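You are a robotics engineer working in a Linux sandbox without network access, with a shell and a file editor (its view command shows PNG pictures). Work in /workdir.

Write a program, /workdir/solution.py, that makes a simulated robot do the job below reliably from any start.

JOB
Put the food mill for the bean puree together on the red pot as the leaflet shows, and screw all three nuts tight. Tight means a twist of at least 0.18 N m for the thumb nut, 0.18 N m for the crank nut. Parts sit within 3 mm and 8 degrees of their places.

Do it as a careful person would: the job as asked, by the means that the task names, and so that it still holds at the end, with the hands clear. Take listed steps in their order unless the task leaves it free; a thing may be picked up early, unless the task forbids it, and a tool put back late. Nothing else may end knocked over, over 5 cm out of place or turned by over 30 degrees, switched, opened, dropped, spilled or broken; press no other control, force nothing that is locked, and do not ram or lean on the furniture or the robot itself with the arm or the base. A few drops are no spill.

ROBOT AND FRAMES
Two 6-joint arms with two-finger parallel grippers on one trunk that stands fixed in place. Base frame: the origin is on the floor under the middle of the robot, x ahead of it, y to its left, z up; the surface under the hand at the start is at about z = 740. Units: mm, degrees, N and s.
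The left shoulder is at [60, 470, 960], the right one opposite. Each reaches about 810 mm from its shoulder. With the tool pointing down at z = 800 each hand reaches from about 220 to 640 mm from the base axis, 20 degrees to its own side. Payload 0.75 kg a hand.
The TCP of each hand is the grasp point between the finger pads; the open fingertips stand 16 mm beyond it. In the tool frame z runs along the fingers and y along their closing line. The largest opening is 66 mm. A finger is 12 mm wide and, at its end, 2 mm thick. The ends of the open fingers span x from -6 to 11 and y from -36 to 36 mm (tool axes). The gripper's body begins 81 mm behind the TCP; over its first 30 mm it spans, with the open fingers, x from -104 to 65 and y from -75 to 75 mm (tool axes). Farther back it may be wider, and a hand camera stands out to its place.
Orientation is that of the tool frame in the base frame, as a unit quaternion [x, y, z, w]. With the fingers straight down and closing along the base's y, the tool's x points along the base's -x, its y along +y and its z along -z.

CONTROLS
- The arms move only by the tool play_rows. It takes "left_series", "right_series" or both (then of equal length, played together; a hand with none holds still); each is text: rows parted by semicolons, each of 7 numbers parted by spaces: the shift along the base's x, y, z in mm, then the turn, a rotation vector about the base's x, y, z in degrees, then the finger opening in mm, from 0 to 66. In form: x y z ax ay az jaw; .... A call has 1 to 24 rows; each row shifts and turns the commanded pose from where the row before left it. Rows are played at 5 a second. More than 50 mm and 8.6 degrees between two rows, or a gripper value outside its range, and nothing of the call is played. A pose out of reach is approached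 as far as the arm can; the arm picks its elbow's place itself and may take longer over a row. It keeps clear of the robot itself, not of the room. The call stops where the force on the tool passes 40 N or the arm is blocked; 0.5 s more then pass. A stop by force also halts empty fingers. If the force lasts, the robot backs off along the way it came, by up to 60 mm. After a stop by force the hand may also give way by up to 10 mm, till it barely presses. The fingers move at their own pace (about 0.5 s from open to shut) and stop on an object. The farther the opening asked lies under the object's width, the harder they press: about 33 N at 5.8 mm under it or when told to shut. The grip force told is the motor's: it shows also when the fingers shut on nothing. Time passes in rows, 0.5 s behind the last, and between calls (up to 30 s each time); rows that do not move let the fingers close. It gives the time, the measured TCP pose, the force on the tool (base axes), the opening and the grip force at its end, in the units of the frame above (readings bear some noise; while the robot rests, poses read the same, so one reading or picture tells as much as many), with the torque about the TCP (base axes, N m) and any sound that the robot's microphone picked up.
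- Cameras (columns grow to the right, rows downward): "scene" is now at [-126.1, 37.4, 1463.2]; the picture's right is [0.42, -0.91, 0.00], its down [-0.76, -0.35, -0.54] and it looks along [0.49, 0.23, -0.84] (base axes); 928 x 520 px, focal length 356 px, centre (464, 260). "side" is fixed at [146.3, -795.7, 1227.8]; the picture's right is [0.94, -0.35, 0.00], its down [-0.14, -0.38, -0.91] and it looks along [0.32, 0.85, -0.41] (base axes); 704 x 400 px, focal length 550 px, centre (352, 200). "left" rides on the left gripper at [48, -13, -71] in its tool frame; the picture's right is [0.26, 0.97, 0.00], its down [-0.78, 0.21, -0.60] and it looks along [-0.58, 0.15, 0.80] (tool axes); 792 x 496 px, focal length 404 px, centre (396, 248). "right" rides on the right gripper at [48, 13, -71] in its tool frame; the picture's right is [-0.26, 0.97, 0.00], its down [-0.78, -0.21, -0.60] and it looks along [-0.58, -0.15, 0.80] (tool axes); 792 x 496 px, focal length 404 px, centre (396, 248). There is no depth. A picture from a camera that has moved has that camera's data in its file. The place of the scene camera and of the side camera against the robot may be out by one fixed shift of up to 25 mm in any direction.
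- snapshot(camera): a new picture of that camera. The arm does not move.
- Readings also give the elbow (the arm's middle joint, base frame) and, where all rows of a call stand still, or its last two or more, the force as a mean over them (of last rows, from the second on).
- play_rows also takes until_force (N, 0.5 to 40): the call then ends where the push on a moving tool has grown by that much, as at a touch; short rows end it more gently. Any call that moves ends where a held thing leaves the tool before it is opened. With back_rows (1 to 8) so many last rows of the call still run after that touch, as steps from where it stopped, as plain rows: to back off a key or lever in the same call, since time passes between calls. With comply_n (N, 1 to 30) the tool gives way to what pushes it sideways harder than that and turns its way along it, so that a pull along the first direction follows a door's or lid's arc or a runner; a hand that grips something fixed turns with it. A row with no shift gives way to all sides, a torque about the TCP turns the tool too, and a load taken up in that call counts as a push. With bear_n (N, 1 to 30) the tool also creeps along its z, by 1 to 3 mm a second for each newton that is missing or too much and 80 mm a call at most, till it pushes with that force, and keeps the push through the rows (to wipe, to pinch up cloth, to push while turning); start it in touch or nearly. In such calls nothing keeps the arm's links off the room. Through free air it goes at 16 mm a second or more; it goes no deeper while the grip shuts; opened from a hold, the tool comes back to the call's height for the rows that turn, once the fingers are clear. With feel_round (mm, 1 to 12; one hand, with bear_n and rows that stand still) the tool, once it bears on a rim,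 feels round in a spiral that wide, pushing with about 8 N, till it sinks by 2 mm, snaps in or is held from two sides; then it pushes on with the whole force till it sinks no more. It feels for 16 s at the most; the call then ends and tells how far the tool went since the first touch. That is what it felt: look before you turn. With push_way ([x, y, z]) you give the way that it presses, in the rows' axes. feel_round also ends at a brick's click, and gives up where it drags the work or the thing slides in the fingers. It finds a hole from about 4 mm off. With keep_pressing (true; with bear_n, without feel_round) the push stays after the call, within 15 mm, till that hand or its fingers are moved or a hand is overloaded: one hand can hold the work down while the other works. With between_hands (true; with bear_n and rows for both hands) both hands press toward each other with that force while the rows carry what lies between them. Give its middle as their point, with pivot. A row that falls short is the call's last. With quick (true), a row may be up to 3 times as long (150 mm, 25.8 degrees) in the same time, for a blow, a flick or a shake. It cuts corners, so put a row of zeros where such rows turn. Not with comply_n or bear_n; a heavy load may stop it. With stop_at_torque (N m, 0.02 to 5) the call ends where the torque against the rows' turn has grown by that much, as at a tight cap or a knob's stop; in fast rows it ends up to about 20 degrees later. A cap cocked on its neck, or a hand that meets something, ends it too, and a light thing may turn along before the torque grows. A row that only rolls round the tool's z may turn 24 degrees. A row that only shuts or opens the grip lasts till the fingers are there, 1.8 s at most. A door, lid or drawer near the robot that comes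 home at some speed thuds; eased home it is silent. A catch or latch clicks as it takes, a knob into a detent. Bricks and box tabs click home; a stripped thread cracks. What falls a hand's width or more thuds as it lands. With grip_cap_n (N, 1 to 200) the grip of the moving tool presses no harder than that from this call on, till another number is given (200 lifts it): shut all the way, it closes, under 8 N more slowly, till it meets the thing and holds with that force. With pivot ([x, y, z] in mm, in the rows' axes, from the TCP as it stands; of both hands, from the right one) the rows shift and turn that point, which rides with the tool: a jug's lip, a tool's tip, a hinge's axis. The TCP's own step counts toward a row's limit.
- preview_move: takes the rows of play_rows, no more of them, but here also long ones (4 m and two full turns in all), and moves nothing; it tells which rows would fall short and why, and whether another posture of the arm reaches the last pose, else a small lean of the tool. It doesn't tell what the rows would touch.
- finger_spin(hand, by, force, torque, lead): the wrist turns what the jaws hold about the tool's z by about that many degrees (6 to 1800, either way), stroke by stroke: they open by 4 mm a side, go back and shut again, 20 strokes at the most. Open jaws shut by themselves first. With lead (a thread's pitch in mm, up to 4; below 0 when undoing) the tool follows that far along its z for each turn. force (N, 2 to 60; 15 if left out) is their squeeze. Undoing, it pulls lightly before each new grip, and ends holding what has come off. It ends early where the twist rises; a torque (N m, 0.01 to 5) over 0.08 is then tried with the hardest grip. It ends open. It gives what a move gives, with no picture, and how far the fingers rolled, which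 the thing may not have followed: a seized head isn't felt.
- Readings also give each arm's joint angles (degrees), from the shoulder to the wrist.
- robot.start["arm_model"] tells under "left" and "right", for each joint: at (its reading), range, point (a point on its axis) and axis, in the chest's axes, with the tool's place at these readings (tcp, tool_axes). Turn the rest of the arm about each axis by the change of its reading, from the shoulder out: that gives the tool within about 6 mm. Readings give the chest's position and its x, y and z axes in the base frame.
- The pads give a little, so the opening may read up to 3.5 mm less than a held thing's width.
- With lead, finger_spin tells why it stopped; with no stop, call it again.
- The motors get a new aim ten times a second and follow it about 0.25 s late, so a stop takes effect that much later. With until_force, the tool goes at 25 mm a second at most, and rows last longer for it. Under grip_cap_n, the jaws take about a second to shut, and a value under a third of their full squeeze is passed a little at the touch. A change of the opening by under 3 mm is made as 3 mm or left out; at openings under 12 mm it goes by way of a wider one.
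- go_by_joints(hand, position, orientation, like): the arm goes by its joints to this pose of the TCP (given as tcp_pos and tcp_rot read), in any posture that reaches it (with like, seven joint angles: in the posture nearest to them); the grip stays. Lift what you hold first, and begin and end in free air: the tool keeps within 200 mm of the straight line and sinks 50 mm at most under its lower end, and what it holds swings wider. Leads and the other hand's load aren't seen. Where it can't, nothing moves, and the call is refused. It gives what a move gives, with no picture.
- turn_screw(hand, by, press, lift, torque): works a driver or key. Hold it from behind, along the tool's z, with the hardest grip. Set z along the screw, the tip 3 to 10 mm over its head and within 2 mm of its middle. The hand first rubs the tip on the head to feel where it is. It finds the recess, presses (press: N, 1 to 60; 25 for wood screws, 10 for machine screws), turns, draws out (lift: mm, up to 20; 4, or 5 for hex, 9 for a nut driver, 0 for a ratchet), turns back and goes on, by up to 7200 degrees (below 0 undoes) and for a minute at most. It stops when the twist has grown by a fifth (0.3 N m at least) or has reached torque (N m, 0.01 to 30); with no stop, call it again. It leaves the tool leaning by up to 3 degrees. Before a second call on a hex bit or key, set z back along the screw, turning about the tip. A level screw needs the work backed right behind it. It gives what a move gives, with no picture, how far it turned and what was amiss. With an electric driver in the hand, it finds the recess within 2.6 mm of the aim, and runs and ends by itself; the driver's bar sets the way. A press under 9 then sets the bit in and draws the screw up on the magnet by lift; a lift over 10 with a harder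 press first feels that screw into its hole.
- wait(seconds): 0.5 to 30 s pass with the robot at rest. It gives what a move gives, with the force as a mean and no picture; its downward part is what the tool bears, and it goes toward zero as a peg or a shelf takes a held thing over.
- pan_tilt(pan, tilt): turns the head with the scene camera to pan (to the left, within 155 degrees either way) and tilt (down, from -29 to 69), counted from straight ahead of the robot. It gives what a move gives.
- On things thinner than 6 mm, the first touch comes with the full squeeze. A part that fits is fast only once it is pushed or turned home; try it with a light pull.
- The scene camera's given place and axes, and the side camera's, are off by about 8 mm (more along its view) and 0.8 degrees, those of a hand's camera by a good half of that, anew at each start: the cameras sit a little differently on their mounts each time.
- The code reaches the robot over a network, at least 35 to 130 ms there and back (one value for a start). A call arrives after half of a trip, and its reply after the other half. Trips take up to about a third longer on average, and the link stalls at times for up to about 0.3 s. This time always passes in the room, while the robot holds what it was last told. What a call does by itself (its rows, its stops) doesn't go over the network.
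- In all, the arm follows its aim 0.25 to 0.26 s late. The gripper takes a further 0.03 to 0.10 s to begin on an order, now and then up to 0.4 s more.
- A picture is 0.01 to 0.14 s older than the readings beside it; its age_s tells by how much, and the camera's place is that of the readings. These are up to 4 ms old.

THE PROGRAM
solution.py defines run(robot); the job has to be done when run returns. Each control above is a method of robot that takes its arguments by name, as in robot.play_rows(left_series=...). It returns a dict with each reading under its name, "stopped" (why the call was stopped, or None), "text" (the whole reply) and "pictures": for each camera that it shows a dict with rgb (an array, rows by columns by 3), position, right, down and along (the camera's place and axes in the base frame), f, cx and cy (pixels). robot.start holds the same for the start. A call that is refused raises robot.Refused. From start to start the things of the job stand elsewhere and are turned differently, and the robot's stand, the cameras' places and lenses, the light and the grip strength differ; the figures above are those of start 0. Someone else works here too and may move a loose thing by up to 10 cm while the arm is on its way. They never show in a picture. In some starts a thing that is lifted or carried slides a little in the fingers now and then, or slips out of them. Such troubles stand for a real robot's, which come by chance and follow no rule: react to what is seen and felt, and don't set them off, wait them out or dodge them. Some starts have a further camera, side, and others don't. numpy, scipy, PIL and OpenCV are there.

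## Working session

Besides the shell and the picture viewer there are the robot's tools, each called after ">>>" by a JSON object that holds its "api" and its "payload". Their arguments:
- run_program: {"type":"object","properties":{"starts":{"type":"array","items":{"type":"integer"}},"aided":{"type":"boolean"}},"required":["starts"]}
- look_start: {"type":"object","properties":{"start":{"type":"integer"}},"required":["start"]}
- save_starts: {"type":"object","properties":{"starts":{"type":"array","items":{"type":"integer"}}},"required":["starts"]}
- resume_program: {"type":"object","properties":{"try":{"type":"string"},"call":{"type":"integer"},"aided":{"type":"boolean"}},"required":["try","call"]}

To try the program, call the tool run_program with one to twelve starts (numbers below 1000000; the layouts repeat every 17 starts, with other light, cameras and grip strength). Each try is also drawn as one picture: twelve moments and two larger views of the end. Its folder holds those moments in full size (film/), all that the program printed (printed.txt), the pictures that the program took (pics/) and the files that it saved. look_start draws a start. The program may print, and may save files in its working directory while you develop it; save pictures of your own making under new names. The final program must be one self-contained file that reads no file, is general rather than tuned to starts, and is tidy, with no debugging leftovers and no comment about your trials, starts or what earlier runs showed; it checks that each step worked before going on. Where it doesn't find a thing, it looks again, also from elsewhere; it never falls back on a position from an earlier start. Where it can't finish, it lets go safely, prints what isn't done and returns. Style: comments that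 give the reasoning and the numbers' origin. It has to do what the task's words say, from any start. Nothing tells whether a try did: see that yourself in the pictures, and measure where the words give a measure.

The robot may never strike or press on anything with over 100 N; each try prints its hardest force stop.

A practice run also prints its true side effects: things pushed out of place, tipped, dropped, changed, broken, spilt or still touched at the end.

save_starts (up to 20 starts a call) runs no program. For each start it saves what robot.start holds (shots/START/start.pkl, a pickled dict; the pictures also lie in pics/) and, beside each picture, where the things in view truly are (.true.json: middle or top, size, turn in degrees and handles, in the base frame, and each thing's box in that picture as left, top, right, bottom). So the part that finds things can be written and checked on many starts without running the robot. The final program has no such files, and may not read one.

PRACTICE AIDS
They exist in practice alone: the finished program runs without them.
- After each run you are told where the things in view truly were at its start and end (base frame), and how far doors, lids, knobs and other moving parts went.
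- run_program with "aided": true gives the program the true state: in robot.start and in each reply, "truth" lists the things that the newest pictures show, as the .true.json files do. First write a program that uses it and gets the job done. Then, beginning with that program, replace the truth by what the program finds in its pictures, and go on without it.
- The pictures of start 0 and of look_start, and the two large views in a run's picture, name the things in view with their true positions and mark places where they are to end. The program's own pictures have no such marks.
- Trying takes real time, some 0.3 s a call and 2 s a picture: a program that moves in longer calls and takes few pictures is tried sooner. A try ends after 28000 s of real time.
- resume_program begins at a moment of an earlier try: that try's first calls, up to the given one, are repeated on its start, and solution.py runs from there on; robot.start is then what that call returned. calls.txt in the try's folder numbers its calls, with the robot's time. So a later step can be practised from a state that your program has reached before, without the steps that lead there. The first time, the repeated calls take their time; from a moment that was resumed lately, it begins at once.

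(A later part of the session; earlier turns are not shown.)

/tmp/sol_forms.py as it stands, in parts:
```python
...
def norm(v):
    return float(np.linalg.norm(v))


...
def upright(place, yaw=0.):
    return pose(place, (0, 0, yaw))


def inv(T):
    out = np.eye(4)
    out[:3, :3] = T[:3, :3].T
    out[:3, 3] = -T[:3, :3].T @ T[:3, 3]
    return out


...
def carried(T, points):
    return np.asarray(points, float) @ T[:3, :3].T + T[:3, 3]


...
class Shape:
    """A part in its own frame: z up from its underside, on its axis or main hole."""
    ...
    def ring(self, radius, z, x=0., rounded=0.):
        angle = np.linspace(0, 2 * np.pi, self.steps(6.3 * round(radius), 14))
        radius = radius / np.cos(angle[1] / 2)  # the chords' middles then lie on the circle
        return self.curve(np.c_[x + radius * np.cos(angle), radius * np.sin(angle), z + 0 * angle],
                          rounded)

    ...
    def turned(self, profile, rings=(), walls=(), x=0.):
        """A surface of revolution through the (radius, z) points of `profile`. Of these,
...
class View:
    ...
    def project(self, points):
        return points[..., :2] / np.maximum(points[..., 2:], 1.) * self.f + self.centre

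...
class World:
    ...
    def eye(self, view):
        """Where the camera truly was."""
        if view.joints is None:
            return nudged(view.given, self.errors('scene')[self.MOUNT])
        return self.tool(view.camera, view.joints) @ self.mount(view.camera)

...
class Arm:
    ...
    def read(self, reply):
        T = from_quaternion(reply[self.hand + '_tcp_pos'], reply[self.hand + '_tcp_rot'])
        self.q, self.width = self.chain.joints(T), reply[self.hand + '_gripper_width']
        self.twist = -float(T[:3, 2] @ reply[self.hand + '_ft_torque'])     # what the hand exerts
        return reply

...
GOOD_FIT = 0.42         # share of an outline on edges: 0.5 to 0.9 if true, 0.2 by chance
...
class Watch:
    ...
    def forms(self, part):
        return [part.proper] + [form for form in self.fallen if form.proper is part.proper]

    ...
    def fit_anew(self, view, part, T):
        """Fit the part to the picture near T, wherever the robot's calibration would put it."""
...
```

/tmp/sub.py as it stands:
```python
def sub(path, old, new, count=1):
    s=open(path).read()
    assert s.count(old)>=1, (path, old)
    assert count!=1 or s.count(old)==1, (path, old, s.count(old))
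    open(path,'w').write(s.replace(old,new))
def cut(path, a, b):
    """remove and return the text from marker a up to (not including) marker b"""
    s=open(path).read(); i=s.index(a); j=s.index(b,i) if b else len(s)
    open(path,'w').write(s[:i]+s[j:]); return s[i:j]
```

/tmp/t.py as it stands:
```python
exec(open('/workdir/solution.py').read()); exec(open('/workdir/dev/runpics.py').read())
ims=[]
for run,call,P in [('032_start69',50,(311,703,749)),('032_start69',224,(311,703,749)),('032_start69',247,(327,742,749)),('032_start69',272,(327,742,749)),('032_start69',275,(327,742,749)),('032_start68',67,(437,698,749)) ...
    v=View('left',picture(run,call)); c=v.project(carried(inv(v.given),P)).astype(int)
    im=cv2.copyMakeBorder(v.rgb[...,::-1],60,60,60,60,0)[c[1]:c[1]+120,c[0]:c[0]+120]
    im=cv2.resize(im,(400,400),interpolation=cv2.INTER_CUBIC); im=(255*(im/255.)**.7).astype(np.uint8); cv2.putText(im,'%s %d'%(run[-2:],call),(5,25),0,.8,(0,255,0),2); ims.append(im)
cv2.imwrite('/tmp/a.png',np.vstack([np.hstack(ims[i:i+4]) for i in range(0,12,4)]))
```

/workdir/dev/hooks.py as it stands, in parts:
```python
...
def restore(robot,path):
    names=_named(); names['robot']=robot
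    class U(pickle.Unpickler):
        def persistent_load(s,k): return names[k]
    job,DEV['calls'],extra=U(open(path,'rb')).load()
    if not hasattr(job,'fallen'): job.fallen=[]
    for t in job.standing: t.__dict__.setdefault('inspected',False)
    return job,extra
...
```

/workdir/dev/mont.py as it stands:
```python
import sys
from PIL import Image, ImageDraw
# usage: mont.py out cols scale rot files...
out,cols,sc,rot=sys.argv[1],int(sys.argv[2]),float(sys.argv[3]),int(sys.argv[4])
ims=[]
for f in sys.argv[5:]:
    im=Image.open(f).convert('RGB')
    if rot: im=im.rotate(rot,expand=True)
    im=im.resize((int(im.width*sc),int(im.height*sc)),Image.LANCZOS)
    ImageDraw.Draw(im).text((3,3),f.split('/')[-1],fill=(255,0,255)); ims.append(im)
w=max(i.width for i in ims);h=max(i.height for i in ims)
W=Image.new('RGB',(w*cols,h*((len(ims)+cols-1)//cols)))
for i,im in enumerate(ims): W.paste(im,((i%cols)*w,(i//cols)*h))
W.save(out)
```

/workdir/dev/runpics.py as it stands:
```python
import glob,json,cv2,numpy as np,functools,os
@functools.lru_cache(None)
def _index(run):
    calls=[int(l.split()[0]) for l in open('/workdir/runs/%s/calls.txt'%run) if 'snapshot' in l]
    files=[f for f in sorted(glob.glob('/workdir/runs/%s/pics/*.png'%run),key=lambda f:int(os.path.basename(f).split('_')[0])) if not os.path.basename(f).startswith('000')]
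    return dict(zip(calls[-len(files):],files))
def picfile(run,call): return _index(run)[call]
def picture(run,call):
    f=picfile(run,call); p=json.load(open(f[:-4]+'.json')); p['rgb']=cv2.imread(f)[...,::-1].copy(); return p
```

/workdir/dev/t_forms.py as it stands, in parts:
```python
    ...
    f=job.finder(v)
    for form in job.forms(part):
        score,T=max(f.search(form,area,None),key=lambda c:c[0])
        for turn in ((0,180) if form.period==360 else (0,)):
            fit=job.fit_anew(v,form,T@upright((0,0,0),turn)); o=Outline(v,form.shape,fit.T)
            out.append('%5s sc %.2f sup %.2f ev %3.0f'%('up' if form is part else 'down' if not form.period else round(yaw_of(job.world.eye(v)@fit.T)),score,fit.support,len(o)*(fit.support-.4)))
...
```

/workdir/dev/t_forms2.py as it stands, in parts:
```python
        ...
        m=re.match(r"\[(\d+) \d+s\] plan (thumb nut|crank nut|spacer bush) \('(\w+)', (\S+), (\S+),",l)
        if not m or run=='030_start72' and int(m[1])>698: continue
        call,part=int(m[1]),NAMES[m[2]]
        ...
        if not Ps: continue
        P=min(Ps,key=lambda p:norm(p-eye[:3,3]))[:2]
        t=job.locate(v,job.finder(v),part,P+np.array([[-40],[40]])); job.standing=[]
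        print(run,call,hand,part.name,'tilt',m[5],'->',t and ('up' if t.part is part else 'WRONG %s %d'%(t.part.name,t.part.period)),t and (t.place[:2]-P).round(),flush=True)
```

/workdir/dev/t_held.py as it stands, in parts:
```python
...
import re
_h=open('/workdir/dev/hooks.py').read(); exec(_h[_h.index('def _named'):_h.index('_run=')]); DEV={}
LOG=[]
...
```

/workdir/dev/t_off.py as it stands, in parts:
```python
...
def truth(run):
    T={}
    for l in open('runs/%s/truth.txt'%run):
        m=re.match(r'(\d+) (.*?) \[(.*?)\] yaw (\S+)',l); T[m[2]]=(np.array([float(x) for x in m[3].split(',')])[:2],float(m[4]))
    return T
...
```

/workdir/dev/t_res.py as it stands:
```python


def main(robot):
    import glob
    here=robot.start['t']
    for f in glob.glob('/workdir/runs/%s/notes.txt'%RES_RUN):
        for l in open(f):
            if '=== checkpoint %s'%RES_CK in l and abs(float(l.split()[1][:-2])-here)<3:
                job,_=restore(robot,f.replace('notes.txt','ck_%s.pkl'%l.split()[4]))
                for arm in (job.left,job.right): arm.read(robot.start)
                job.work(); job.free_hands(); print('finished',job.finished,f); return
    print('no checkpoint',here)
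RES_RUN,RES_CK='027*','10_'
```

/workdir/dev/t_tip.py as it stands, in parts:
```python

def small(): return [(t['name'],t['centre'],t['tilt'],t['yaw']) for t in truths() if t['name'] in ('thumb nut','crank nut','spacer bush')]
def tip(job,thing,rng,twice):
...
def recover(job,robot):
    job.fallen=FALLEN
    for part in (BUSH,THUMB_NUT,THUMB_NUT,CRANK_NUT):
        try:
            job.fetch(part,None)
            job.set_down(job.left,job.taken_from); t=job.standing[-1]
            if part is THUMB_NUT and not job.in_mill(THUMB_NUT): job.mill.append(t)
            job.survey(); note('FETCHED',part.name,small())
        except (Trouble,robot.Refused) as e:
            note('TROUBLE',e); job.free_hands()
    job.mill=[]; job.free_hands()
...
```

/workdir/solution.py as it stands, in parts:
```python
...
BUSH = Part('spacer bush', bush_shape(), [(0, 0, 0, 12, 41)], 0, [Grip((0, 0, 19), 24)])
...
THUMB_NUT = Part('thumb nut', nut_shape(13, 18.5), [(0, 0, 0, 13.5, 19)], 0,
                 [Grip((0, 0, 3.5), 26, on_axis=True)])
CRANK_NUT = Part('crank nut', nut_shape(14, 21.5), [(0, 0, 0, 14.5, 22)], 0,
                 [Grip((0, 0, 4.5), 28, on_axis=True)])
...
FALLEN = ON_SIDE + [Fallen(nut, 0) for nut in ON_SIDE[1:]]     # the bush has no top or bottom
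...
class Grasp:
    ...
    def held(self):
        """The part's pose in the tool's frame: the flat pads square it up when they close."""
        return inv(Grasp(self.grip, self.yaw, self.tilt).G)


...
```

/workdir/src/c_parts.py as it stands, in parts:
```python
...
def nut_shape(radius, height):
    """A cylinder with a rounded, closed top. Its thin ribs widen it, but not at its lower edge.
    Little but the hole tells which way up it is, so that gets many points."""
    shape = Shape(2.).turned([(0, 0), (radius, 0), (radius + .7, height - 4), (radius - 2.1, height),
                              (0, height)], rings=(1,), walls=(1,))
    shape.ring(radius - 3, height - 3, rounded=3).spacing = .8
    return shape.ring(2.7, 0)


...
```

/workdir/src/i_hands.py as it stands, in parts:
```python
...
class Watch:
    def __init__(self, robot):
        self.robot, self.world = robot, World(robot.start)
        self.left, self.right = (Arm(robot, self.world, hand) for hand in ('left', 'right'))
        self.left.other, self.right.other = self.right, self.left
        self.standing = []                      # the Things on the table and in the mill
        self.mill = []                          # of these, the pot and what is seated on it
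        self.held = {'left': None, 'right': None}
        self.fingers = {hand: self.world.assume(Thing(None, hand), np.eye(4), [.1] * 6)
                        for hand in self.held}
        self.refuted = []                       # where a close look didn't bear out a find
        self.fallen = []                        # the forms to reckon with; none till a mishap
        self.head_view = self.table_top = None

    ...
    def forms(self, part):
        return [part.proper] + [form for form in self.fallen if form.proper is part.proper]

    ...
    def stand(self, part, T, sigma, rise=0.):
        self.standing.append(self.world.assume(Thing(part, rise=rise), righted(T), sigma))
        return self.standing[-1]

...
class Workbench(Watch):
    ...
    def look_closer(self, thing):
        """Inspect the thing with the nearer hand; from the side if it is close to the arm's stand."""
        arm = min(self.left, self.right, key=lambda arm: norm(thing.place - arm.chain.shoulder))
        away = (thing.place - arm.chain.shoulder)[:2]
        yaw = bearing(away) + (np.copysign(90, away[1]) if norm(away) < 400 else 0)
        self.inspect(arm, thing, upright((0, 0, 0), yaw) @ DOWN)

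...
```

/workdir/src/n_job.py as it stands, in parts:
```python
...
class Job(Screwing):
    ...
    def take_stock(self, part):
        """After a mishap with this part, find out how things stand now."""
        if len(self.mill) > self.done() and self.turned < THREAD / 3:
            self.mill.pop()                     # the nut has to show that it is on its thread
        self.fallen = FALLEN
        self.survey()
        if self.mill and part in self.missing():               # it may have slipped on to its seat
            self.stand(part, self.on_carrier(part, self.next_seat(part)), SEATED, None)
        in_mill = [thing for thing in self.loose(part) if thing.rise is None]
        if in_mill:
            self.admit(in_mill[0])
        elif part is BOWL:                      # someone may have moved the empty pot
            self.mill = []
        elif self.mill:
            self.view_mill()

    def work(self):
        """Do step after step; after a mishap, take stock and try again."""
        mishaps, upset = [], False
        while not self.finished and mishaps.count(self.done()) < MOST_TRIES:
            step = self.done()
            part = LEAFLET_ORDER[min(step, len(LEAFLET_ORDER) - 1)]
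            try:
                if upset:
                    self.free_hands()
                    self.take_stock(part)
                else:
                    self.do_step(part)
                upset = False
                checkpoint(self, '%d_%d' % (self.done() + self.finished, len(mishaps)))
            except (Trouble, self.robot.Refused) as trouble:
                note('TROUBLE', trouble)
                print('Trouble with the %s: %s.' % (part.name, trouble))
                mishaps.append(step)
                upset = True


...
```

```bash
cd /workdir; wc -l /tmp/forms2.txt; grep -v -- "-> up" /tmp/forms2.txt; for s in 68 69 73 76; do sed -n '/STATE/,$p' runs/033_start$s/notes.txt | grep -E "STATE|FETCHED|TROUBLE|STOPPED|turn up|refuted|blocker|SOUND" | sed -e "s/'thumb nut'/TN/g; s/'crank nut'/CN/g; s/'spacer bush'/BU/g; s/\.0\b//g" | cut -c1-200;  grep -E "TROUBLE|STOPPED" runs/033_start$s/notes.txt | cut -c1-200; echo; done
```

```text
179 /tmp/forms2.txt
027_start59 154 left thumb nut tilt 20 -> None None
027_start63 304 left thumb nut tilt 0 -> WRONG fallen thumb nut 360 [ -2. -11.]
027_start67 382 left thumb nut tilt 28 -> None None
030_start73 334 right thumb nut tilt 20 -> WRONG fallen thumb nut 0 [-1. -3.]
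030_start79 309 left thumb nut tilt 28 -> None None
030_start79 473 left thumb nut tilt 0 -> WRONG fallen thumb nut 360 [-5.  2.]
[167 356s] STATE [(BU, [493, 617, 751], 90, -179), (TN, [580, 557, 749], 180, 77), (TN, [286, 685, 753], 88, -68), (CN, [608, 625, 754], 90, -163)]
[170 377s] refuted fallen spacer bush [191.5  753.3  741.02]
[220 496s] turn up fallen spacer bush 180 [506.   640.   740.93] -90 4.08
[249 555s] FETCHED spacer bush [(BU, [510, 653, 761], 0, -39), (TN, [580, 557, 749], 180, 77), (TN, [286, 685, 753], 88, -68), (CN, [608, 625, 754], 90, -163)]
[256 580s] refuted fallen thumb nut [198.15 657.23 740.75]
[294 658s] turn up fallen thumb nut 360 [296.   696.   740.62] -90 4.45
[324 718s] FETCHED thumb nut [(BU, [510, 653, 761], 0, -39), (TN, [580, 557, 749], 180, 77), (TN, [296, 705, 749], 0, 155), (CN, [608, 625, 754], 90, -163)]
[328 726s] refuted fallen thumb nut [396.4  735.41 740.62]
[351 788s] turn up fallen thumb nut 0 [576.   374.   740.43] 60 5.01
[373 837s] turn up fallen thumb nut 360 [576.   374.   740.43] -120 14.6
[404 900s] FETCHED thumb nut [(BU, [510, 653, 761], 0, -39), (TN, [580, 375, 749], 0, -72), (TN, [296, 705, 749], 0, 155), (CN, [608, 625, 754], 90, -163)]
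[442 971s] turn up fallen crank nut 360 [380.   696.   740.24] -90 4.38
[472 1031s] FETCHED crank nut [(BU, [510, 653, 761], 0, -39), (TN, [580, 375, 749], 0, -72), (TN, [296, 705, 749], 0, 155), (CN, [381, 694, 751], 0, -138)]

[166 350s] STATE [(BU, [257, 750, 751], 90, 157), (TN, [297, 704, 749], 180, -107), (TN, [379, 472, 753], 88, -137), (CN, [366, 749, 751], 180, 38)]
[179 384s] turn up fallen spacer bush 180 [240.   766.   740.79] -150 4.4
[209 448s] FETCHED spacer bush [(BU, [251, 772, 761], 0, -95), (TN, [297, 704, 749], 180, -107), (TN, [379, 472, 753], 88, -137), (CN, [366, 749, 751], 180, 38)]
[225 480s] turn up fallen thumb nut 360 [380.   472.   740.67] -60 5.72
[254 541s] FETCHED thumb nut [(BU, [251, 772, 761], 0, -95), (TN, [297, 704, 749], 180, -107), (TN, [380, 471, 749], 0, -12), (CN, [366, 749, 751], 180, 38)]
[268 567s] turn up fallen thumb nut 0 [282.  696.  740.7] 90 10.24
[292 618s] turn up fallen thumb nut 360 [282.   696.   740.72] 90 6.59
[320 674s] FETCHED thumb nut [(BU, [251, 772, 761], 0, -95), (TN, [284, 693, 749], 0, -74), (TN, [380, 471, 749], 0, -12), (CN, [366, 749, 751], 180, 38)]
[333 698s] turn up fallen crank nut 0 [464.   444.   740.54] 150 4.94
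[357 750s] turn up fallen crank nut 360 [464.   430.   740.54] -30 18.68
[387 811s] FETCHED crank nut [(BU, [251, 772, 761], 0, -95), (TN, [284, 693, 749], 0, -74), (TN, [380, 471, 749], 0, -12), (CN, [466, 426, 751], 0, -170)]

[207 430s] STATE [(BU, [282, 314, 751], 90, -176), (TN, [516, 496, 753], 90, 130), (TN, [425, 552, 749], 180, 20), (CN, [382, 483, 751], 180, -78)]
[222 468s] turn up fallen spacer bush 180 [282.   304.   738.57] 150 0.25
[250 523s] FETCHED spacer bush [(BU, [297, 295, 761], 0, -8), (TN, [516, 496, 753], 90, 130), (TN, [425, 552, 749], 180, 20), (CN, [382, 483, 751], 180, -78)]
[265 550s] turn up fallen thumb nut 0 [436.   542.   738.72] -120 4.32
[290 602s] turn up fallen thumb nut 360 [436.   556.   738.62] -120 4.35
[320 660s] FETCHED thumb nut [(BU, [297, 295, 761], 0, -8), (TN, [516, 496, 753], 90, 130), (TN, [442, 553, 749], 0, 46), (CN, [382, 483, 751], 180, -78)]
[342 708s] turn up fallen thumb nut 360 [464.  472.  738.6] -150 4.35
[372 769s] FETCHED thumb nut [(BU, [297, 295, 761], 0, -8), (TN, [468, 468, 749], 0, 14), (TN, [442, 553, 749], 0, 46), (CN, [382, 483, 751], 180, -78)]
[387 796s] turn up fallen crank nut 0 [380.   486.   738.67] 90 4.76
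[410 842s] turn up fallen crank nut 360 [380.   486.   738.59] 90 4.73
[439 897s] FETCHED crank nut [(BU, [297, 295, 761], 0, -8), (TN, [468, 468, 749], 0, 14), (TN, [442, 553, 749], 0, 46), (CN, [387, 483, 751], 0, 0)]

[140 306s] STATE [(BU, [437, 735, 751], 90, 86), (TN, [339, 190, 753], 90, 99), (TN, [415, 571, 749], 180, -144), (CN, [359, 681, 754], 90, 21)]
[153 339s] turn up fallen spacer bush 180 [436.   738.   740.87] -60 4.08
[182 395s] FETCHED spacer bush [(BU, [437, 749, 761], 0, 69), (TN, [339, 190, 753], 90, 99), (TN, [415, 571, 749], 180, -144), (CN, [359, 681, 754], 90, 21)]
[195 419s] turn up fallen thumb nut 0 [408.   570.   740.41] -120 4.19
[221 472s] turn up fallen thumb nut 360 [422.   584.   740.28] 90 6.35
[253 535s] FETCHED thumb nut [(BU, [437, 749, 761], 0, 69), (TN, [339, 190, 753], 90, 99), (TN, [428, 584, 749], 0, 121), (CN, [359, 681, 754], 90, 21)]
[268 563s] turn up fallen thumb nut 360 [506. 388. 740.] 30 13.81
[299 629s] FETCHED thumb nut [(BU, [437, 749, 761], 0, 69), (TN, [514, 386, 749], 0, -144), (TN, [428, 584, 749], 0, 121), (CN, [359, 681, 754], 90, 21)]
[314 662s] turn up fallen crank nut 360 [352. 682. 740.] -60 1.82
[343 717s] FETCHED crank nut [(BU, [437, 749, 761], 0, 69), (TN, [514, 386, 749], 0, -144), (TN, [428, 584, 749], 0, 121), (CN, [360, 683, 751], 0, -48)]
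```

```bash
cd /workdir; for x in 027_start59:154 027_start63:304 027_start67:382 030_start73:334 030_start79:309 030_start79:473; do r=${x%:*}; c=${x#*:}; grep "^$c " runs/$r/fits.txt | grep "thumb" | cut -c1-60; done; python dev/mont.py /tmp/a.png 3 0.4 0 runs/027_start59/fit_0154.jpg runs/027_start63/fit_0304.jpg runs/027_start67/fit_0382.jpg runs/030_start73/fit_0334.jpg runs/030_start79/fit_0309.jpg runs/030_start79/fit_0473.jpg
```

```text
154 left thumb nut  OK sup 0.92 shown 1.00 [-0.74 -1.65 -0.9
304 left thumb nut  OK sup 0.61 shown 1.00 [ 1.02 -0.38 -0.3
382 left thumb nut  OK sup 0.93 shown 1.00 [ 0.31  0.07 -0. 
334 right thumb nut  OK sup 0.93 shown 1.00 [-1.31  3.24 -0.
309 left thumb nut  OK sup 0.96 shown 1.00 [-0.26  0.13  0.0
473 left thumb nut  OK sup 0.74 shown 1.00 [ 0.29  0.87  0.4
```

View /tmp/a.png

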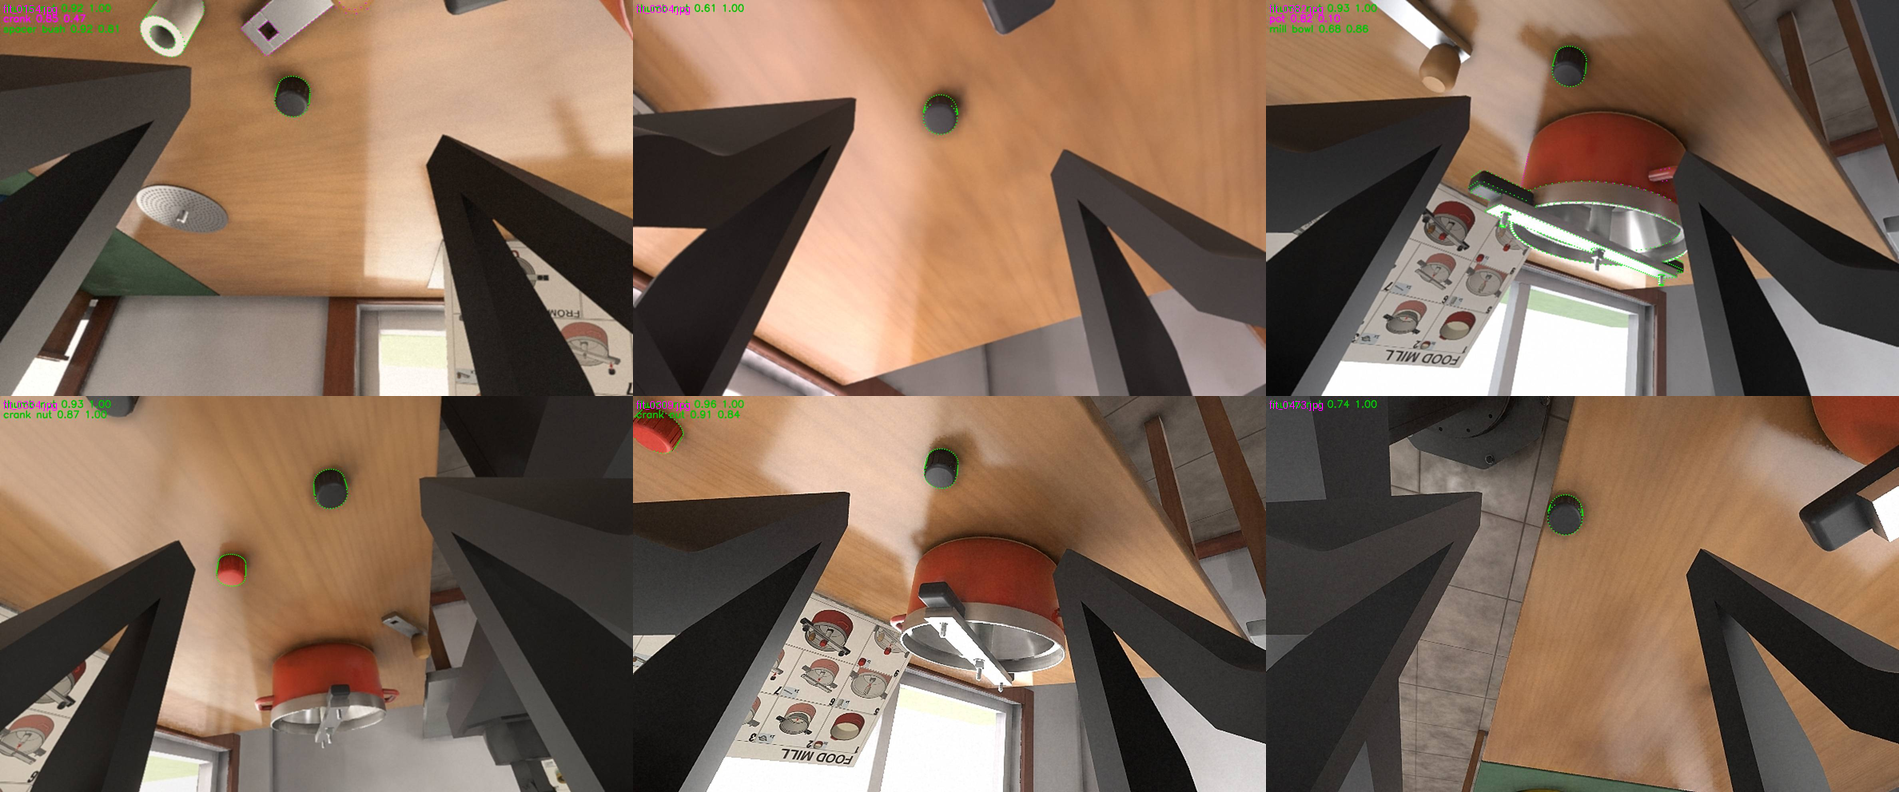

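```bash
cd /workdir; python - <<'EOF'
s=open('dev/t_forms2.py').read()
s=s.replace("        if not m or run","        if not m or (run,int(m[1])) not in [('027_start59',154),('027_start63',304),('027_start67',382),('030_start73',334),('030_start79',309),('030_start79',473)] or run")
s=s.replace("P=min(Ps,key=lambda p:norm(p-eye[:3,3]))[:2]","P=min(Ps,key=lambda p:norm(v.project(carried(inv(eye),p))-(396,130)))[:2]")
s=s.replace("        print(run,call,hand","""        for form in job.forms(part):
            fs=[job.fit_anew(v,form,upright((*P,740),y)) for y in range(0,form.period or 1,20)]; f=max(fs,key=lambda f:f.count*(f.support-GOOD_FIT))
            print('    ',form.name,form.period,f.count,'%.2f'%f.support,'ev %.0f'%(f.count*(f.support-GOOD_FIT)))
        print(run,call,hand""")
open('/tmp/t.py','w').write(s)
EOF
python /tmp/t.py
```

```text
     thumb nut 0 76 0.92 ev 38
     fallen thumb nut 360 75 0.78 ev 27
     fallen thumb nut 0 112 0.60 ev 20
027_start59 154 left thumb nut tilt 20 -> up [-3.  0.]
     thumb nut 0 80 0.41 ev -1
     fallen thumb nut 360 76 0.58 ev 12
     fallen thumb nut 0 103 0.50 ev 9
027_start63 304 left thumb nut tilt 0 -> WRONG fallen thumb nut 360 [ -2. -11.]
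     thumb nut 0 76 0.93 ev 38
     fallen thumb nut 360 77 0.86 ev 34
     fallen thumb nut 0 113 0.69 ev 30
027_start67 382 left thumb nut tilt 28 -> up [ 3. -0.]
     thumb nut 0 76 0.92 ev 38
     fallen thumb nut 360 76 0.81 ev 30
     fallen thumb nut 0 112 0.64 ev 24
030_start73 334 right thumb nut tilt 20 -> up [-0. -2.]
     thumb nut 0 75 0.97 ev 41
     fallen thumb nut 360 75 0.88 ev 34
     fallen thumb nut 0 113 0.67 ev 29
030_start79 309 left thumb nut tilt 28 -> up [ 1. -1.]
     thumb nut 0 81 0.74 ev 26
     fallen thumb nut 360 102 0.74 ev 32
     fallen thumb nut 0 103 0.53 ev 12
030_start79 473 left thumb nut tilt 0 -> WRONG fallen thumb nut 360 [-5.  2.]
```

```bash
cd /workdir; python - <<'EOF'
exec(open('/tmp/sub.py').read())
sub('src/i_hands.py','''        self.fallen = []                        # the forms to reckon with; none till a mishap
''','''        self.suspects = set()                   # the parts that a mishap may have tipped over
''')
sub('src/i_hands.py','''        return [part.proper] + [form for form in self.fallen if form.proper is part.proper]''','''        """The ways in which the part may be lying."""
        return [part.proper] + [form for form in FALLEN
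                                if form.proper is part.proper and form.proper in self.suspects]''')
sub('src/n_job.py','''        self.fallen = FALLEN
''','')
sub('src/n_job.py','''                mishaps.append(step)
''','''                mishaps.append(step)
                self.suspects |= {part, *(held.part.proper for held in self.held.values() if held)}
''')
sub('dev/hooks.py',"if not hasattr(job,'fallen'): job.fallen=[]","if not hasattr(job,'suspects'): job.suspects=set()")
sub('dev/t_tip.py',"job.fallen=FALLEN","job.suspects={BUSH,THUMB_NUT,CRANK_NUT}")
EOF
python build.py final; sed -n '/^class Part/,/^class Grip/p' solution.py
```

```text
long 368 101 shape = Shape(2.).turned([(0, 0), (radius, 0), (radius + .7, height - 
long 1861 102 """Inspect the thing with the nearer hand; from the side if it is clos
once INTER_LINEAR
once TCP
once MORPH_CLOSE
once __len__
once INTER_AREA
once MORPH_OPEN
class Part:
    """`bodies` are upright rings (x, y, inner radius, outer radius, top) that enclose it.
    `period` is the turn after which it looks the same, 0 if it is round."""

    def __init__(self, name, shape, bodies, period=0, grips=()):
        self.name, self.shape, self.period, self.grips = name, shape, period, grips
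        self.bodies = np.array(bodies, float)
        self.height = self.bodies[:, 4].max()
        self.proper = self


class Fallen(Part):
    """A nut or the bush, fallen over by a quarter turn more than the form `righted`: on its side
    with its top toward x, or upside down.

    A hand low over the table can slant by 35 degrees either way, and so turn it back by 70. It
    drops through the other 20 by itself, since even the tall bush only topples from 30 on."""

    SLANT = 35.

    def __init__(self, righted, period):
        proper, on_side = righted.proper, righted.proper is righted
        width, length = proper.grips[0].width, proper.height
        across, height = (length, width) if on_side else (width, length)
        middle = pose(UP * height / 2)
        frame = middle @ pose(turn=(0, 90 if on_side else 180, 0)) @ pose(-UP * length / 2)
        bodies = [(x, 0, 0, width / 2 + 1, height) for x in (-.3 * length, .3 * length)]
        super().__init__('fallen ' + proper.name, Moved(proper.shape, frame),
                         bodies if on_side else proper.bodies, period,
                         [Grip((0, 0, 4), width, 0 if on_side else None)])
        # The frame that stands on the table when the part is turned back and rests on an edge.
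        turn = 2 * self.SLANT
        self.on_edge = middle @ pose(turn=(0, turn, 0)) @ pose(
            -UP * (heading(turn) @ (height, across, 0)) / 2)
        self.proper, self.righted = proper, righted


class Grip:
```

```bash
cd /workdir; python - <<'EOF'
exec(open('/tmp/sub.py').read())
sub('src/c_parts.py','''    shape = Shape(2.).turned([(0, 0), (radius, 0), (radius + .7, height - 4), (radius - 2.1, height),
                              (0, height)], rings=(1,), walls=(1,))
    shape.ring(radius - 3, height - 3, rounded=3).spacing = .8
''','''    shape = Shape(2.).turned([(0, 0), (radius, 0), (radius + .7, height - 4),
                              (radius - 2.1, height), (0, height)], rings=(1,), walls=(1,))
    shape.ring(radius - 3, height - 3, rounded=3)
    shape.spacing = .8
''')
sub('src/i_hands.py','''"""Inspect the thing with the nearer hand; from the side if it is close to the arm's stand."""''','''"""Inspect the thing with the nearer hand, from the side if it is near that arm's stand."""''')
EOF
cat > /tmp/t.py <<'EOF'
import glob,re,numpy as np
for d in sorted(glob.glob('runs/02[3-7]*')+glob.glob('runs/030*')):
    L=open(d+'/notes.txt').read().splitlines()
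    for i,l in enumerate(L):
        if 'TROUBLE' in l and 'left the tool' in l:
            c=int(l[1:].split()[0]); g=[x for x in L[:i] if 'gripped' in x][-1]; c0=int(g[1:].split()[0])
            hand='L' if 'left arm' in l else 'R'
            rows={int(r.split()[0]):r.split() for r in open(d+'/replies.txt')}
            pos=lambda c:np.array([float(x) for x in rows[c][rows[c].index(hand)+1:][:3]])
            tr=[re.match(r'(\d+) (.*?) \[(.*?)\] yaw \S+ tilt (\S+)',x) for x in open(d+'/truth.txt')]
            pot=[np.array([float(x) for x in m[3].split(',')]) for m in tr if m[2]=='enamel pot' and int(m[1])<=c][-1]
            p=[x for x in L[:i] if '] plan' in x][-1]
            print(d[5:],c,' '.join(g.split()[3:5]),'| to seat' if 'False' in p else '| carry','| went %.0f'%np.linalg.norm((pos(c)-pos(c0))[:2]),'z %.0f'%pos(c)[2],'t %.1f'%(float(rows[c][2])-float(rows[c0][2])),'| from pot %.0f -> %.0f'%(np.linalg.norm((pos(c0)-pot)[:2]),np.linalg.norm((pos(c)-pot)[:2])))
EOF
python /tmp/t.py
```

```text
Traceback (most recent call last):
  File "/tmp/t.py", line 8, in <module>
    rows={int(r.split()[0]):r.split() for r in open(d+'/replies.txt')}
                                               ~~~~^^^^^^^^^^^^^^^^^^
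FileNotFoundError: [Errno 2] No such file or directory: 'runs/023_start10/replies.txt'
```

```bash
cd /workdir; sed -i "s#runs/02\[3-7\]#runs/02[4-7]#" /tmp/t.py; python /tmp/t.py
```

```text
Traceback (most recent call last):
  File "/tmp/t.py", line 8, in <module>
    rows={int(r.split()[0]):r.split() for r in open(d+'/replies.txt')}
                                               ~~~~^^^^^^^^^^^^^^^^^^
FileNotFoundError: [Errno 2] No such file or directory: 'runs/024_start36/replies.txt'
```

```bash
cd /workdir; sed -i "s#runs/02\[4-7\]#runs/02[5-7]#" /tmp/t.py; python /tmp/t.py; grep -h -B12 "left the tool" runs/024*/notes.txt runs/023*/notes.txt | grep -E "plan|left the tool" | cut -c1-100
```

```text
027_start50 591 crank 23.2 | to seat | went 3 z 771 t 1.6 | from pot 241 -> 243
027_start51 71 sieve disc | carry | went 3 z 844 t 2.4 | from pot 452 -> 453
027_start51 175 paddle 12.0 | carry | went 7 z 924 t 2.8 | from pot 308 -> 304
027_start51 200 paddle 12.0 | carry | went 5 z 909 t 2.6 | from pot 305 -> 302
027_start51 616 crank 24.0 | carry | went 6 z 910 t 2.9 | from pot 466 -> 465
027_start56 170 sieve disc | carry | went 2 z 857 t 2.6 | from pot 236 -> 236
027_start66 39 mill bowl | to seat | went 3 z 914 t 2.5 | from pot 384 -> 387
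027_start67 75 sieve disc | carry | went 272 z 781 t 10.0 | from pot 508 -> 237
027_start67 152 paddle 12.2 | carry | went 4 z 952 t 3.0 | from pot 417 -> 421
030_start72 698 crank nut | to seat | went 4 z 918 t 3.0 | from pot 214 -> 211
030_start75 150 paddle 12.1 | carry | went 1 z 950 t 2.9 | from pot 278 -> 278
[181 449s] plan paddle ('right', 210, 10, 0, array([492., -46.]))
[203 496s] plan paddle ('left', 120, 28, 0, array([562., 318.]))
[213 517s] STOPPED stopped in row 8 (left hand): the held thing left the tool; the commanded pose is
[213 517s] TROUBLE the left arm was stopped: stopped in row 8 (left hand): the held thing left the t
[63 172s] plan sieve disc ('right', 0, 0, 0, array([ 408., -102.]))
[72 188s] STOPPED stopped in row 6 (right hand): the held thing left the tool; the commanded pose is
[72 188s] TROUBLE the right arm was stopped: stopped in row 6 (right hand): the held thing left the 
[180 417s] plan paddle ('left', 60, 20, 0, array([520., 416.]))
[202 476s] plan paddle ('left', 45, 0, 0, False)
[211 494s] STOPPED stopped in row 10 (left hand): the held thing left the tool; the commanded pose i
[211 494s] TROUBLE the left arm was stopped: stopped in row 10 (left hand): the held thing left the 
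[502 1121s] plan crank ('left', 90, -28, 0, array([441., 482.]))
[514 1166s] STOPPED stopped in row 9 (left hand): the held thing left the tool; the commanded pose i
[514 1166s] TROUBLE the left arm was stopped: stopped in row 9 (left hand): the held thing left the 
[372 793s] STOPPED stopped in row 1 (left hand): the held thing left the tool; the commanded pose is
[372 793s] TROUBLE the left arm was stopped: stopped in row 1 (left hand): the held thing left the t
[385 816s] plan thumb nut ('left', 15, 0, 0, False)
[398 836s] STOPPED stopped in row 9 (left hand): the held thing left the tool; the commanded pose is
[398 836s] TROUBLE the left arm was stopped: stopped in row 9 (left hand): the held thing left the t
[470 978s] plan thumb nut ('left', 240, 0, 0, False)
[482 996s] STOPPED stopped in row 8 (left hand): the held thing left the tool; the commanded pose is
[482 996s] TROUBLE the left arm was stopped: stopped in row 8 (left hand): the held thing left the t
[494 1020s] plan thumb nut ('left', 240, 0, 0, False)
[506 1038s] STOPPED stopped in row 8 (left hand): the held thing left the tool; the commanded pose i
[506 1038s] TROUBLE the left arm was stopped: stopped in row 8 (left hand): the held thing left the 
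[518 1061s] plan thumb nut ('left', 240, 0, 0, False)
[530 1079s] STOPPED stopped in row 8 (left hand): the held thing left the tool; the commanded pose i
[530 1079s] TROUBLE the left arm was stopped: stopped in row 8 (left hand): the held thing left the 
[140 306s] plan paddle ('left', 210, 44, 0, array([548., 360.]))
[146 330s] plan paddle ('left', 195, 44, 0, array([548., 360.]))
[169 386s] plan paddle ('left', 345, 0, 0, False)
[180 407s] STOPPED stopped in row 9 (left hand): the held thing left the tool; the commanded pose is
[180 407s] TROUBLE the left arm was stopped: stopped in row 9 (left hand): the held thing left the t
```

```bash
cd /workdir; sed -i "s/^RES_RUN,RES_CK=.*/RES_RUN,RES_CK='030*','9_1'/; s/job.work(); job.free_hands()/job.suspects={CRANK_NUT}; job.work(); job.free_hands()/" dev/t_res.py; python build.py dev/hooks.py dev/t_res.py; rm -rf old/src_034; cp -r src old/src_034
```

```text
(no output)
```

>>> {"api": "resume_program", "payload": {"try": "030_start72", "call": 708, "aided": true}}

```text
start 72: the program ran to its end; ended at 1989 s after 324 calls; force stops 0; side effects: none; picture: runs/034_start72/film.png
truly, at the start (base frame, mm): enamel pot middle [555.0, 130.0, 782.0], turned -87.0 degrees; mill bowl middle [601.0, 411.0, 790.0], turned 92.0 degrees; sieve disc middle [649.0, -291.0, 749.0], turned -25.0 degrees; mill paddle middle [624.0, -76.0, 792.0], turned -44.0 degrees; spacer bush middle [323.0, -215.0, 761.0], turned 157.0 degrees; bridge bar middle [390.0, 415.0, 745.0], turned -54.0 degrees; crank middle [383.0, 137.0, 763.0], turned -81.0 degrees; thumb nut middle [525.0, -267.0, 749.0], turned 120.0 degrees; thumb nut middle [346.0, -282.0, 749.0], turned -120.0 degrees; crank nut middle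 [500.0, -116.0, 751.0], turned -126.0 degrees
truly, at the end (base frame, mm): enamel pot middle [377.0, 170.0, 782.0], turned -89.0 degrees; mill bowl middle [377.0, 170.0, 817.0], turned 93.0 degrees; sieve disc middle [378.0, 170.0, 779.0], turned 41.0 degrees; mill paddle middle [378.0, 169.0, 825.0], turned -92.0 degrees; spacer bush middle [378.0, 169.0, 824.0], turned 110.0 degrees; bridge bar middle [378.0, 170.0, 850.0], turned 93.0 degrees; crank middle [381.0, 136.0, 879.0], turned -85.0 degrees; thumb nut middle [383.0, 57.0, 864.0], turned -57.0 degrees; thumb nut middle [372.0, 283.0, 864.0], turned -119.0 degrees; crank nut middle [378.0, 169.0, 876.0], turned -104.0 degrees; rice pan middle [412.0, -614.0, 761.0], turned -90.0 degrees; pan rack middle [430.0, -804.0, 796.0], turned -90.0 degrees; bean pan middle [610.0, -598.0, 761.0], turned -90.0 degrees
finished True /workdir/runs/030_start72/notes.txt
```

```bash
cd /workdir; grep -E "turn up|TROUBLE|tighten|found" runs/034_start72/notes.txt | cut -c1-160; python build.py final; cp solution.py old/final_035.py; python -c "
import importlib.util
s=importlib.util.spec_from_file_location('s','solution.py'); m=importlib.util.module_from_spec(s); s.loader.exec_module(m); print('ok')"; wc -l solution.py; uptime; ps aux --sort=-%cpu | head -4 | cut -c1-150
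```

```text
[715 1421s] found fallen crank nut 0 worth 0.33 [313.2   67.32 742.27] 0.0 [315.01  67.78 742.25]
[751 1509s] turn up fallen crank nut 0 [478.   360.   742.24] -60.0 3.72
[760 1532s] found fallen crank nut 360 worth 0.42 [466.18 376.33 742.24] 116.17 [481.27 360.24 742.24]
[762 1541s] found fallen crank nut 360 worth 0.36 [476.26 381.7  742.28] -65.94 [466.17 376.33 742.24]
[773 1562s] turn up fallen crank nut 360 [478.   388.   742.23] 180.0 0.32
[953 1864s] tighten 0.08 [0.   0.09 0.19 0.21 0.22 0.23 0.21 0.26 0.22 0.27 0.27]
[969 1878s] tighten 0.08 [0.   0.13 0.22 0.23 0.3  0.29 0.32 0.37]
once __len__
once INTER_AREA
once INTER_LINEAR
once MORPH_OPEN
once TCP
once MORPH_CLOSE
ok
2744 solution.py
 04:51:11 up 17:02,  0 users,  load average: 0.39, 0.17, 0.11
USER       PID %CPU %MEM    VSZ   RSS TTY      STAT START   TIME COMMAND
root         1  0.5  0.3  68608 15096 ?        S<Ll Dec27   5:24 /process_api --firecracker-init --addr 0.0.0.0:2024 --max-ws-buffer-size 32768 --bloc
root     13406  0.3  0.0      0     0 ?        I    04:27   0:04 [kdamond.0]
```

```bash
cd /workdir && wc -l solution.py && cmp solution.py old/final_035.py && python -c "import ast;ast.parse(open('solution.py').read());print('ok')" && grep -n "open(\|pickle\|truth" solution.py | head; ls runs | tail -3; df -h . | tail -1
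```

```text
2744 solution.py
ok
489:    def is_open(self, pixels):
521:        keep &= view.is_open(pixels) & (length > 0.002 * view.f / np.maximum(seen[:, 2], 1))
537:        return offsets, view.edge_strength(pixels, self.normals) * view.is_open(pixels)
1615:                    and view.is_open(view.project(T[:3, 3]))):
033_start73
033_start76
034_start72
/dev/vda        252G   16G   66G  20% /
```

>>> {"api": "run_program", "payload": {"starts": [80,81,82,83]}}

```text
start 80: the program ran to its end; ended at 1627 s after 815 calls; force stops 0; side effects: none; picture: runs/035_start80/film.png
truly, at the start (base frame, mm): enamel pot middle [532.0, 190.0, 782.0], turned -88.0 degrees; mill bowl middle [513.0, 520.0, 790.0], turned -86.0 degrees; sieve disc middle [468.0, -153.0, 749.0], turned 38.0 degrees; mill paddle middle [448.0, 6.0, 792.0], turned 85.0 degrees; spacer bush middle [332.0, -174.0, 761.0], turned -100.0 degrees; bridge bar middle [313.0, 445.0, 745.0], turned -91.0 degrees; crank middle [276.0, 249.0, 763.0], turned 132.0 degrees; thumb nut middle [358.0, 112.0, 749.0], turned 158.0 degrees; thumb nut middle [333.0, -6.0, 749.0], turned 74.0 degrees; crank nut middle [642.0, -34.0, 751.0], turned 100.0 degrees
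truly, at the end (base frame, mm): enamel pot middle [473.0, 203.0, 782.0], turned -120.0 degrees; mill bowl middle [471.0, 202.0, 817.0], turned -120.0 degrees; sieve disc middle [470.0, 201.0, 779.0], turned 99.0 degrees; mill paddle middle [470.0, 202.0, 825.0], turned -125.0 degrees; spacer bush middle [470.0, 202.0, 824.0], turned -61.0 degrees; bridge bar middle [471.0, 202.0, 850.0], turned -120.0 degrees; crank middle [455.0, 172.0, 879.0], turned -118.0 degrees; thumb nut middle [527.0, 300.0, 864.0], turned -82.0 degrees; thumb nut middle [415.0, 104.0, 864.0], turned 162.0 degrees; crank nut middle [470.0, 202.0, 876.0], turned -156.0 degrees; rice pan middle [362.0, -564.0, 761.0], turned -90.0 degrees; pan rack middle [380.0, -754.0, 796.0], turned -90.0 degrees; bean pan middle [560.0, -548.0, 761.0], turned -90.0 degrees; small inner pot middle [610.0, -754.0, 810.0], turned -90.0 degrees
The mill is together, and its three nuts are tight.

start 81: the program ran to its end; ended at 1591 s after 829 calls; force stops 0; side effects: none; picture: runs/035_start81/film.png
truly, at the start (base frame, mm): enamel pot middle [538.0, 220.0, 782.0], turned -88.0 degrees; mill bowl middle [569.0, 507.0, 790.0], turned 92.0 degrees; sieve disc middle [578.0, -158.0, 749.0], turned -115.0 degrees; mill paddle middle [571.0, 17.0, 792.0], turned 47.0 degrees; spacer bush middle [327.0, -48.0, 761.0], turned 63.0 degrees; bridge bar middle [340.0, 543.0, 745.0], turned -99.0 degrees; crank middle [336.0, 101.0, 763.0], turned 168.0 degrees; thumb nut middle [353.0, 168.0, 749.0], turned 105.0 degrees; thumb nut middle [343.0, -212.0, 749.0], turned -142.0 degrees; crank nut middle [442.0, -157.0, 751.0], turned 138.0 degrees
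truly, at the end (base frame, mm): enamel pot middle [465.0, 221.0, 782.0], turned -98.0 degrees; mill bowl middle [467.0, 221.0, 817.0], turned 82.0 degrees; sieve disc middle [466.0, 220.0, 779.0], turned -58.0 degrees; mill paddle middle [466.0, 220.0, 825.0], turned -103.0 degrees; spacer bush middle [466.0, 220.0, 824.0], turned -9.0 degrees; bridge bar middle [467.0, 221.0, 850.0], turned 82.0 degrees; crank middle [463.0, 187.0, 879.0], turned -96.0 degrees; thumb nut middle [483.0, 333.0, 864.0], turned -13.0 degrees; thumb nut middle [450.0, 109.0, 864.0], turned 28.0 degrees; crank nut middle [466.0, 220.0, 876.0], turned 7.0 degrees; rice pan middle [412.0, -514.0, 761.0], turned -90.0 degrees; pan rack middle [430.0, -704.0, 796.0], turned -90.0 degrees; bean pan middle [610.0, -498.0, 761.0], turned -90.0 degrees; small inner pot middle [660.0, -704.0, 810.0], turned -90.0 degrees
The mill is together, and its three nuts are tight.

start 82: the program ran to its end; ended at 1522 s after 809 calls; force stops 0; side effects: none; picture: runs/035_start82/film.png
truly, at the start (base frame, mm): enamel pot middle [517.0, 263.0, 782.0], turned -84.0 degrees; mill bowl middle [480.0, 583.0, 790.0], turned 94.0 degrees; sieve disc middle [310.0, -152.0, 749.0], turned 47.0 degrees; mill paddle middle [588.0, 33.0, 792.0], turned -122.0 degrees; spacer bush middle [340.0, 36.0, 761.0], turned -169.0 degrees; bridge bar middle [316.0, 405.0, 745.0], turned -91.0 degrees; crank middle [320.0, 96.0, 763.0], turned 10.0 degrees; thumb nut middle [538.0, -137.0, 749.0], turned 4.0 degrees; thumb nut middle [429.0, 67.0, 749.0], turned -176.0 degrees; crank nut middle [379.0, -24.0, 751.0], turned -124.0 degrees
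truly, at the end (base frame, mm): enamel pot middle [451.0, 214.0, 782.0], turned -80.0 degrees; mill bowl middle [451.0, 214.0, 817.0], turned 100.0 degrees; sieve disc middle [451.0, 213.0, 779.0], turned 90.0 degrees; mill paddle middle [451.0, 213.0, 825.0], turned -82.0 degrees; spacer bush middle [451.0, 213.0, 824.0], turned -147.0 degrees; bridge bar middle [450.0, 214.0, 850.0], turned 100.0 degrees; crank middle [459.0, 181.0, 879.0], turned -75.0 degrees; thumb nut middle [470.0, 102.0, 864.0], turned -135.0 degrees; thumb nut middle [432.0, 325.0, 864.0], turned 90.0 degrees; crank nut middle [451.0, 213.0, 876.0], turned -36.0 degrees; rice pan middle [362.0, -514.0, 761.0], turned -90.0 degrees; pan rack middle [380.0, -704.0, 796.0], turned -90.0 degrees; bean pan middle [560.0, -498.0, 761.0], turned -90.0 degrees; small inner pot middle [610.0, -704.0, 810.0], turned -90.0 degrees
The mill is together, and its three nuts are tight.

start 83: the program ran to its end; ended at 1792 s after 949 calls; force stops 0; side effects: none; picture: runs/035_start83/film.png
truly, at the start (base frame, mm): enamel pot middle [525.0, 84.0, 782.0], turned -83.0 degrees; mill bowl middle [505.0, 410.0, 790.0], turned -96.0 degrees; sieve disc middle [575.0, -320.0, 749.0], turned -166.0 degrees; mill paddle middle [525.0, -123.0, 792.0], turned -28.0 degrees; spacer bush middle [370.0, -115.0, 761.0], turned 26.0 degrees; bridge bar middle [311.0, 361.0, 745.0], turned -89.0 degrees; crank middle [330.0, 65.0, 763.0], turned -43.0 degrees; thumb nut middle [376.0, -278.0, 749.0], turned -47.0 degrees; thumb nut middle [322.0, -378.0, 749.0], turned 74.0 degrees; crank nut middle [400.0, -185.0, 751.0], turned -2.0 degrees; rice pan middle [362.0, -664.0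, 761.0], turned -90.0 degrees; bean pan middle [560.0, -648.0, 761.0], turned -90.0 degrees
truly, at the end (base frame, mm): enamel pot middle [424.0, 158.0, 782.0], turned -98.0 degrees; mill bowl middle [424.0, 156.0, 817.0], turned -99.0 degrees; sieve disc middle [425.0, 157.0, 779.0], turned -86.0 degrees; mill paddle middle [425.0, 156.0, 825.0], turned -102.0 degrees; spacer bush middle [425.0, 157.0, 824.0], turned -62.0 degrees; bridge bar middle [424.0, 157.0, 850.0], turned 82.0 degrees; crank middle [422.0, 123.0, 879.0], turned -95.0 degrees; thumb nut middle [441.0, 268.0, 864.0], turned -12.0 degrees; thumb nut middle [407.0, 45.0, 864.0], turned -148.0 degrees; crank nut middle [425.0, 156.0, 876.0], turned 146.0 degrees; rice pan middle [362.0, -664.0, 761.0], turned -90.0 degrees; bean pan middle [560.0, -648.0, 761.0], turned -90.0 degrees; pan rack middle [380.0, -854.0, 796.0], turned -90.0 degrees
Trouble with the bridge bar: the bridge bar is not seen lying on its seat.
Trouble with the bridge bar: the bridge bar is not seen lying on its seat.
The mill is together, and its three nuts are tight.
```

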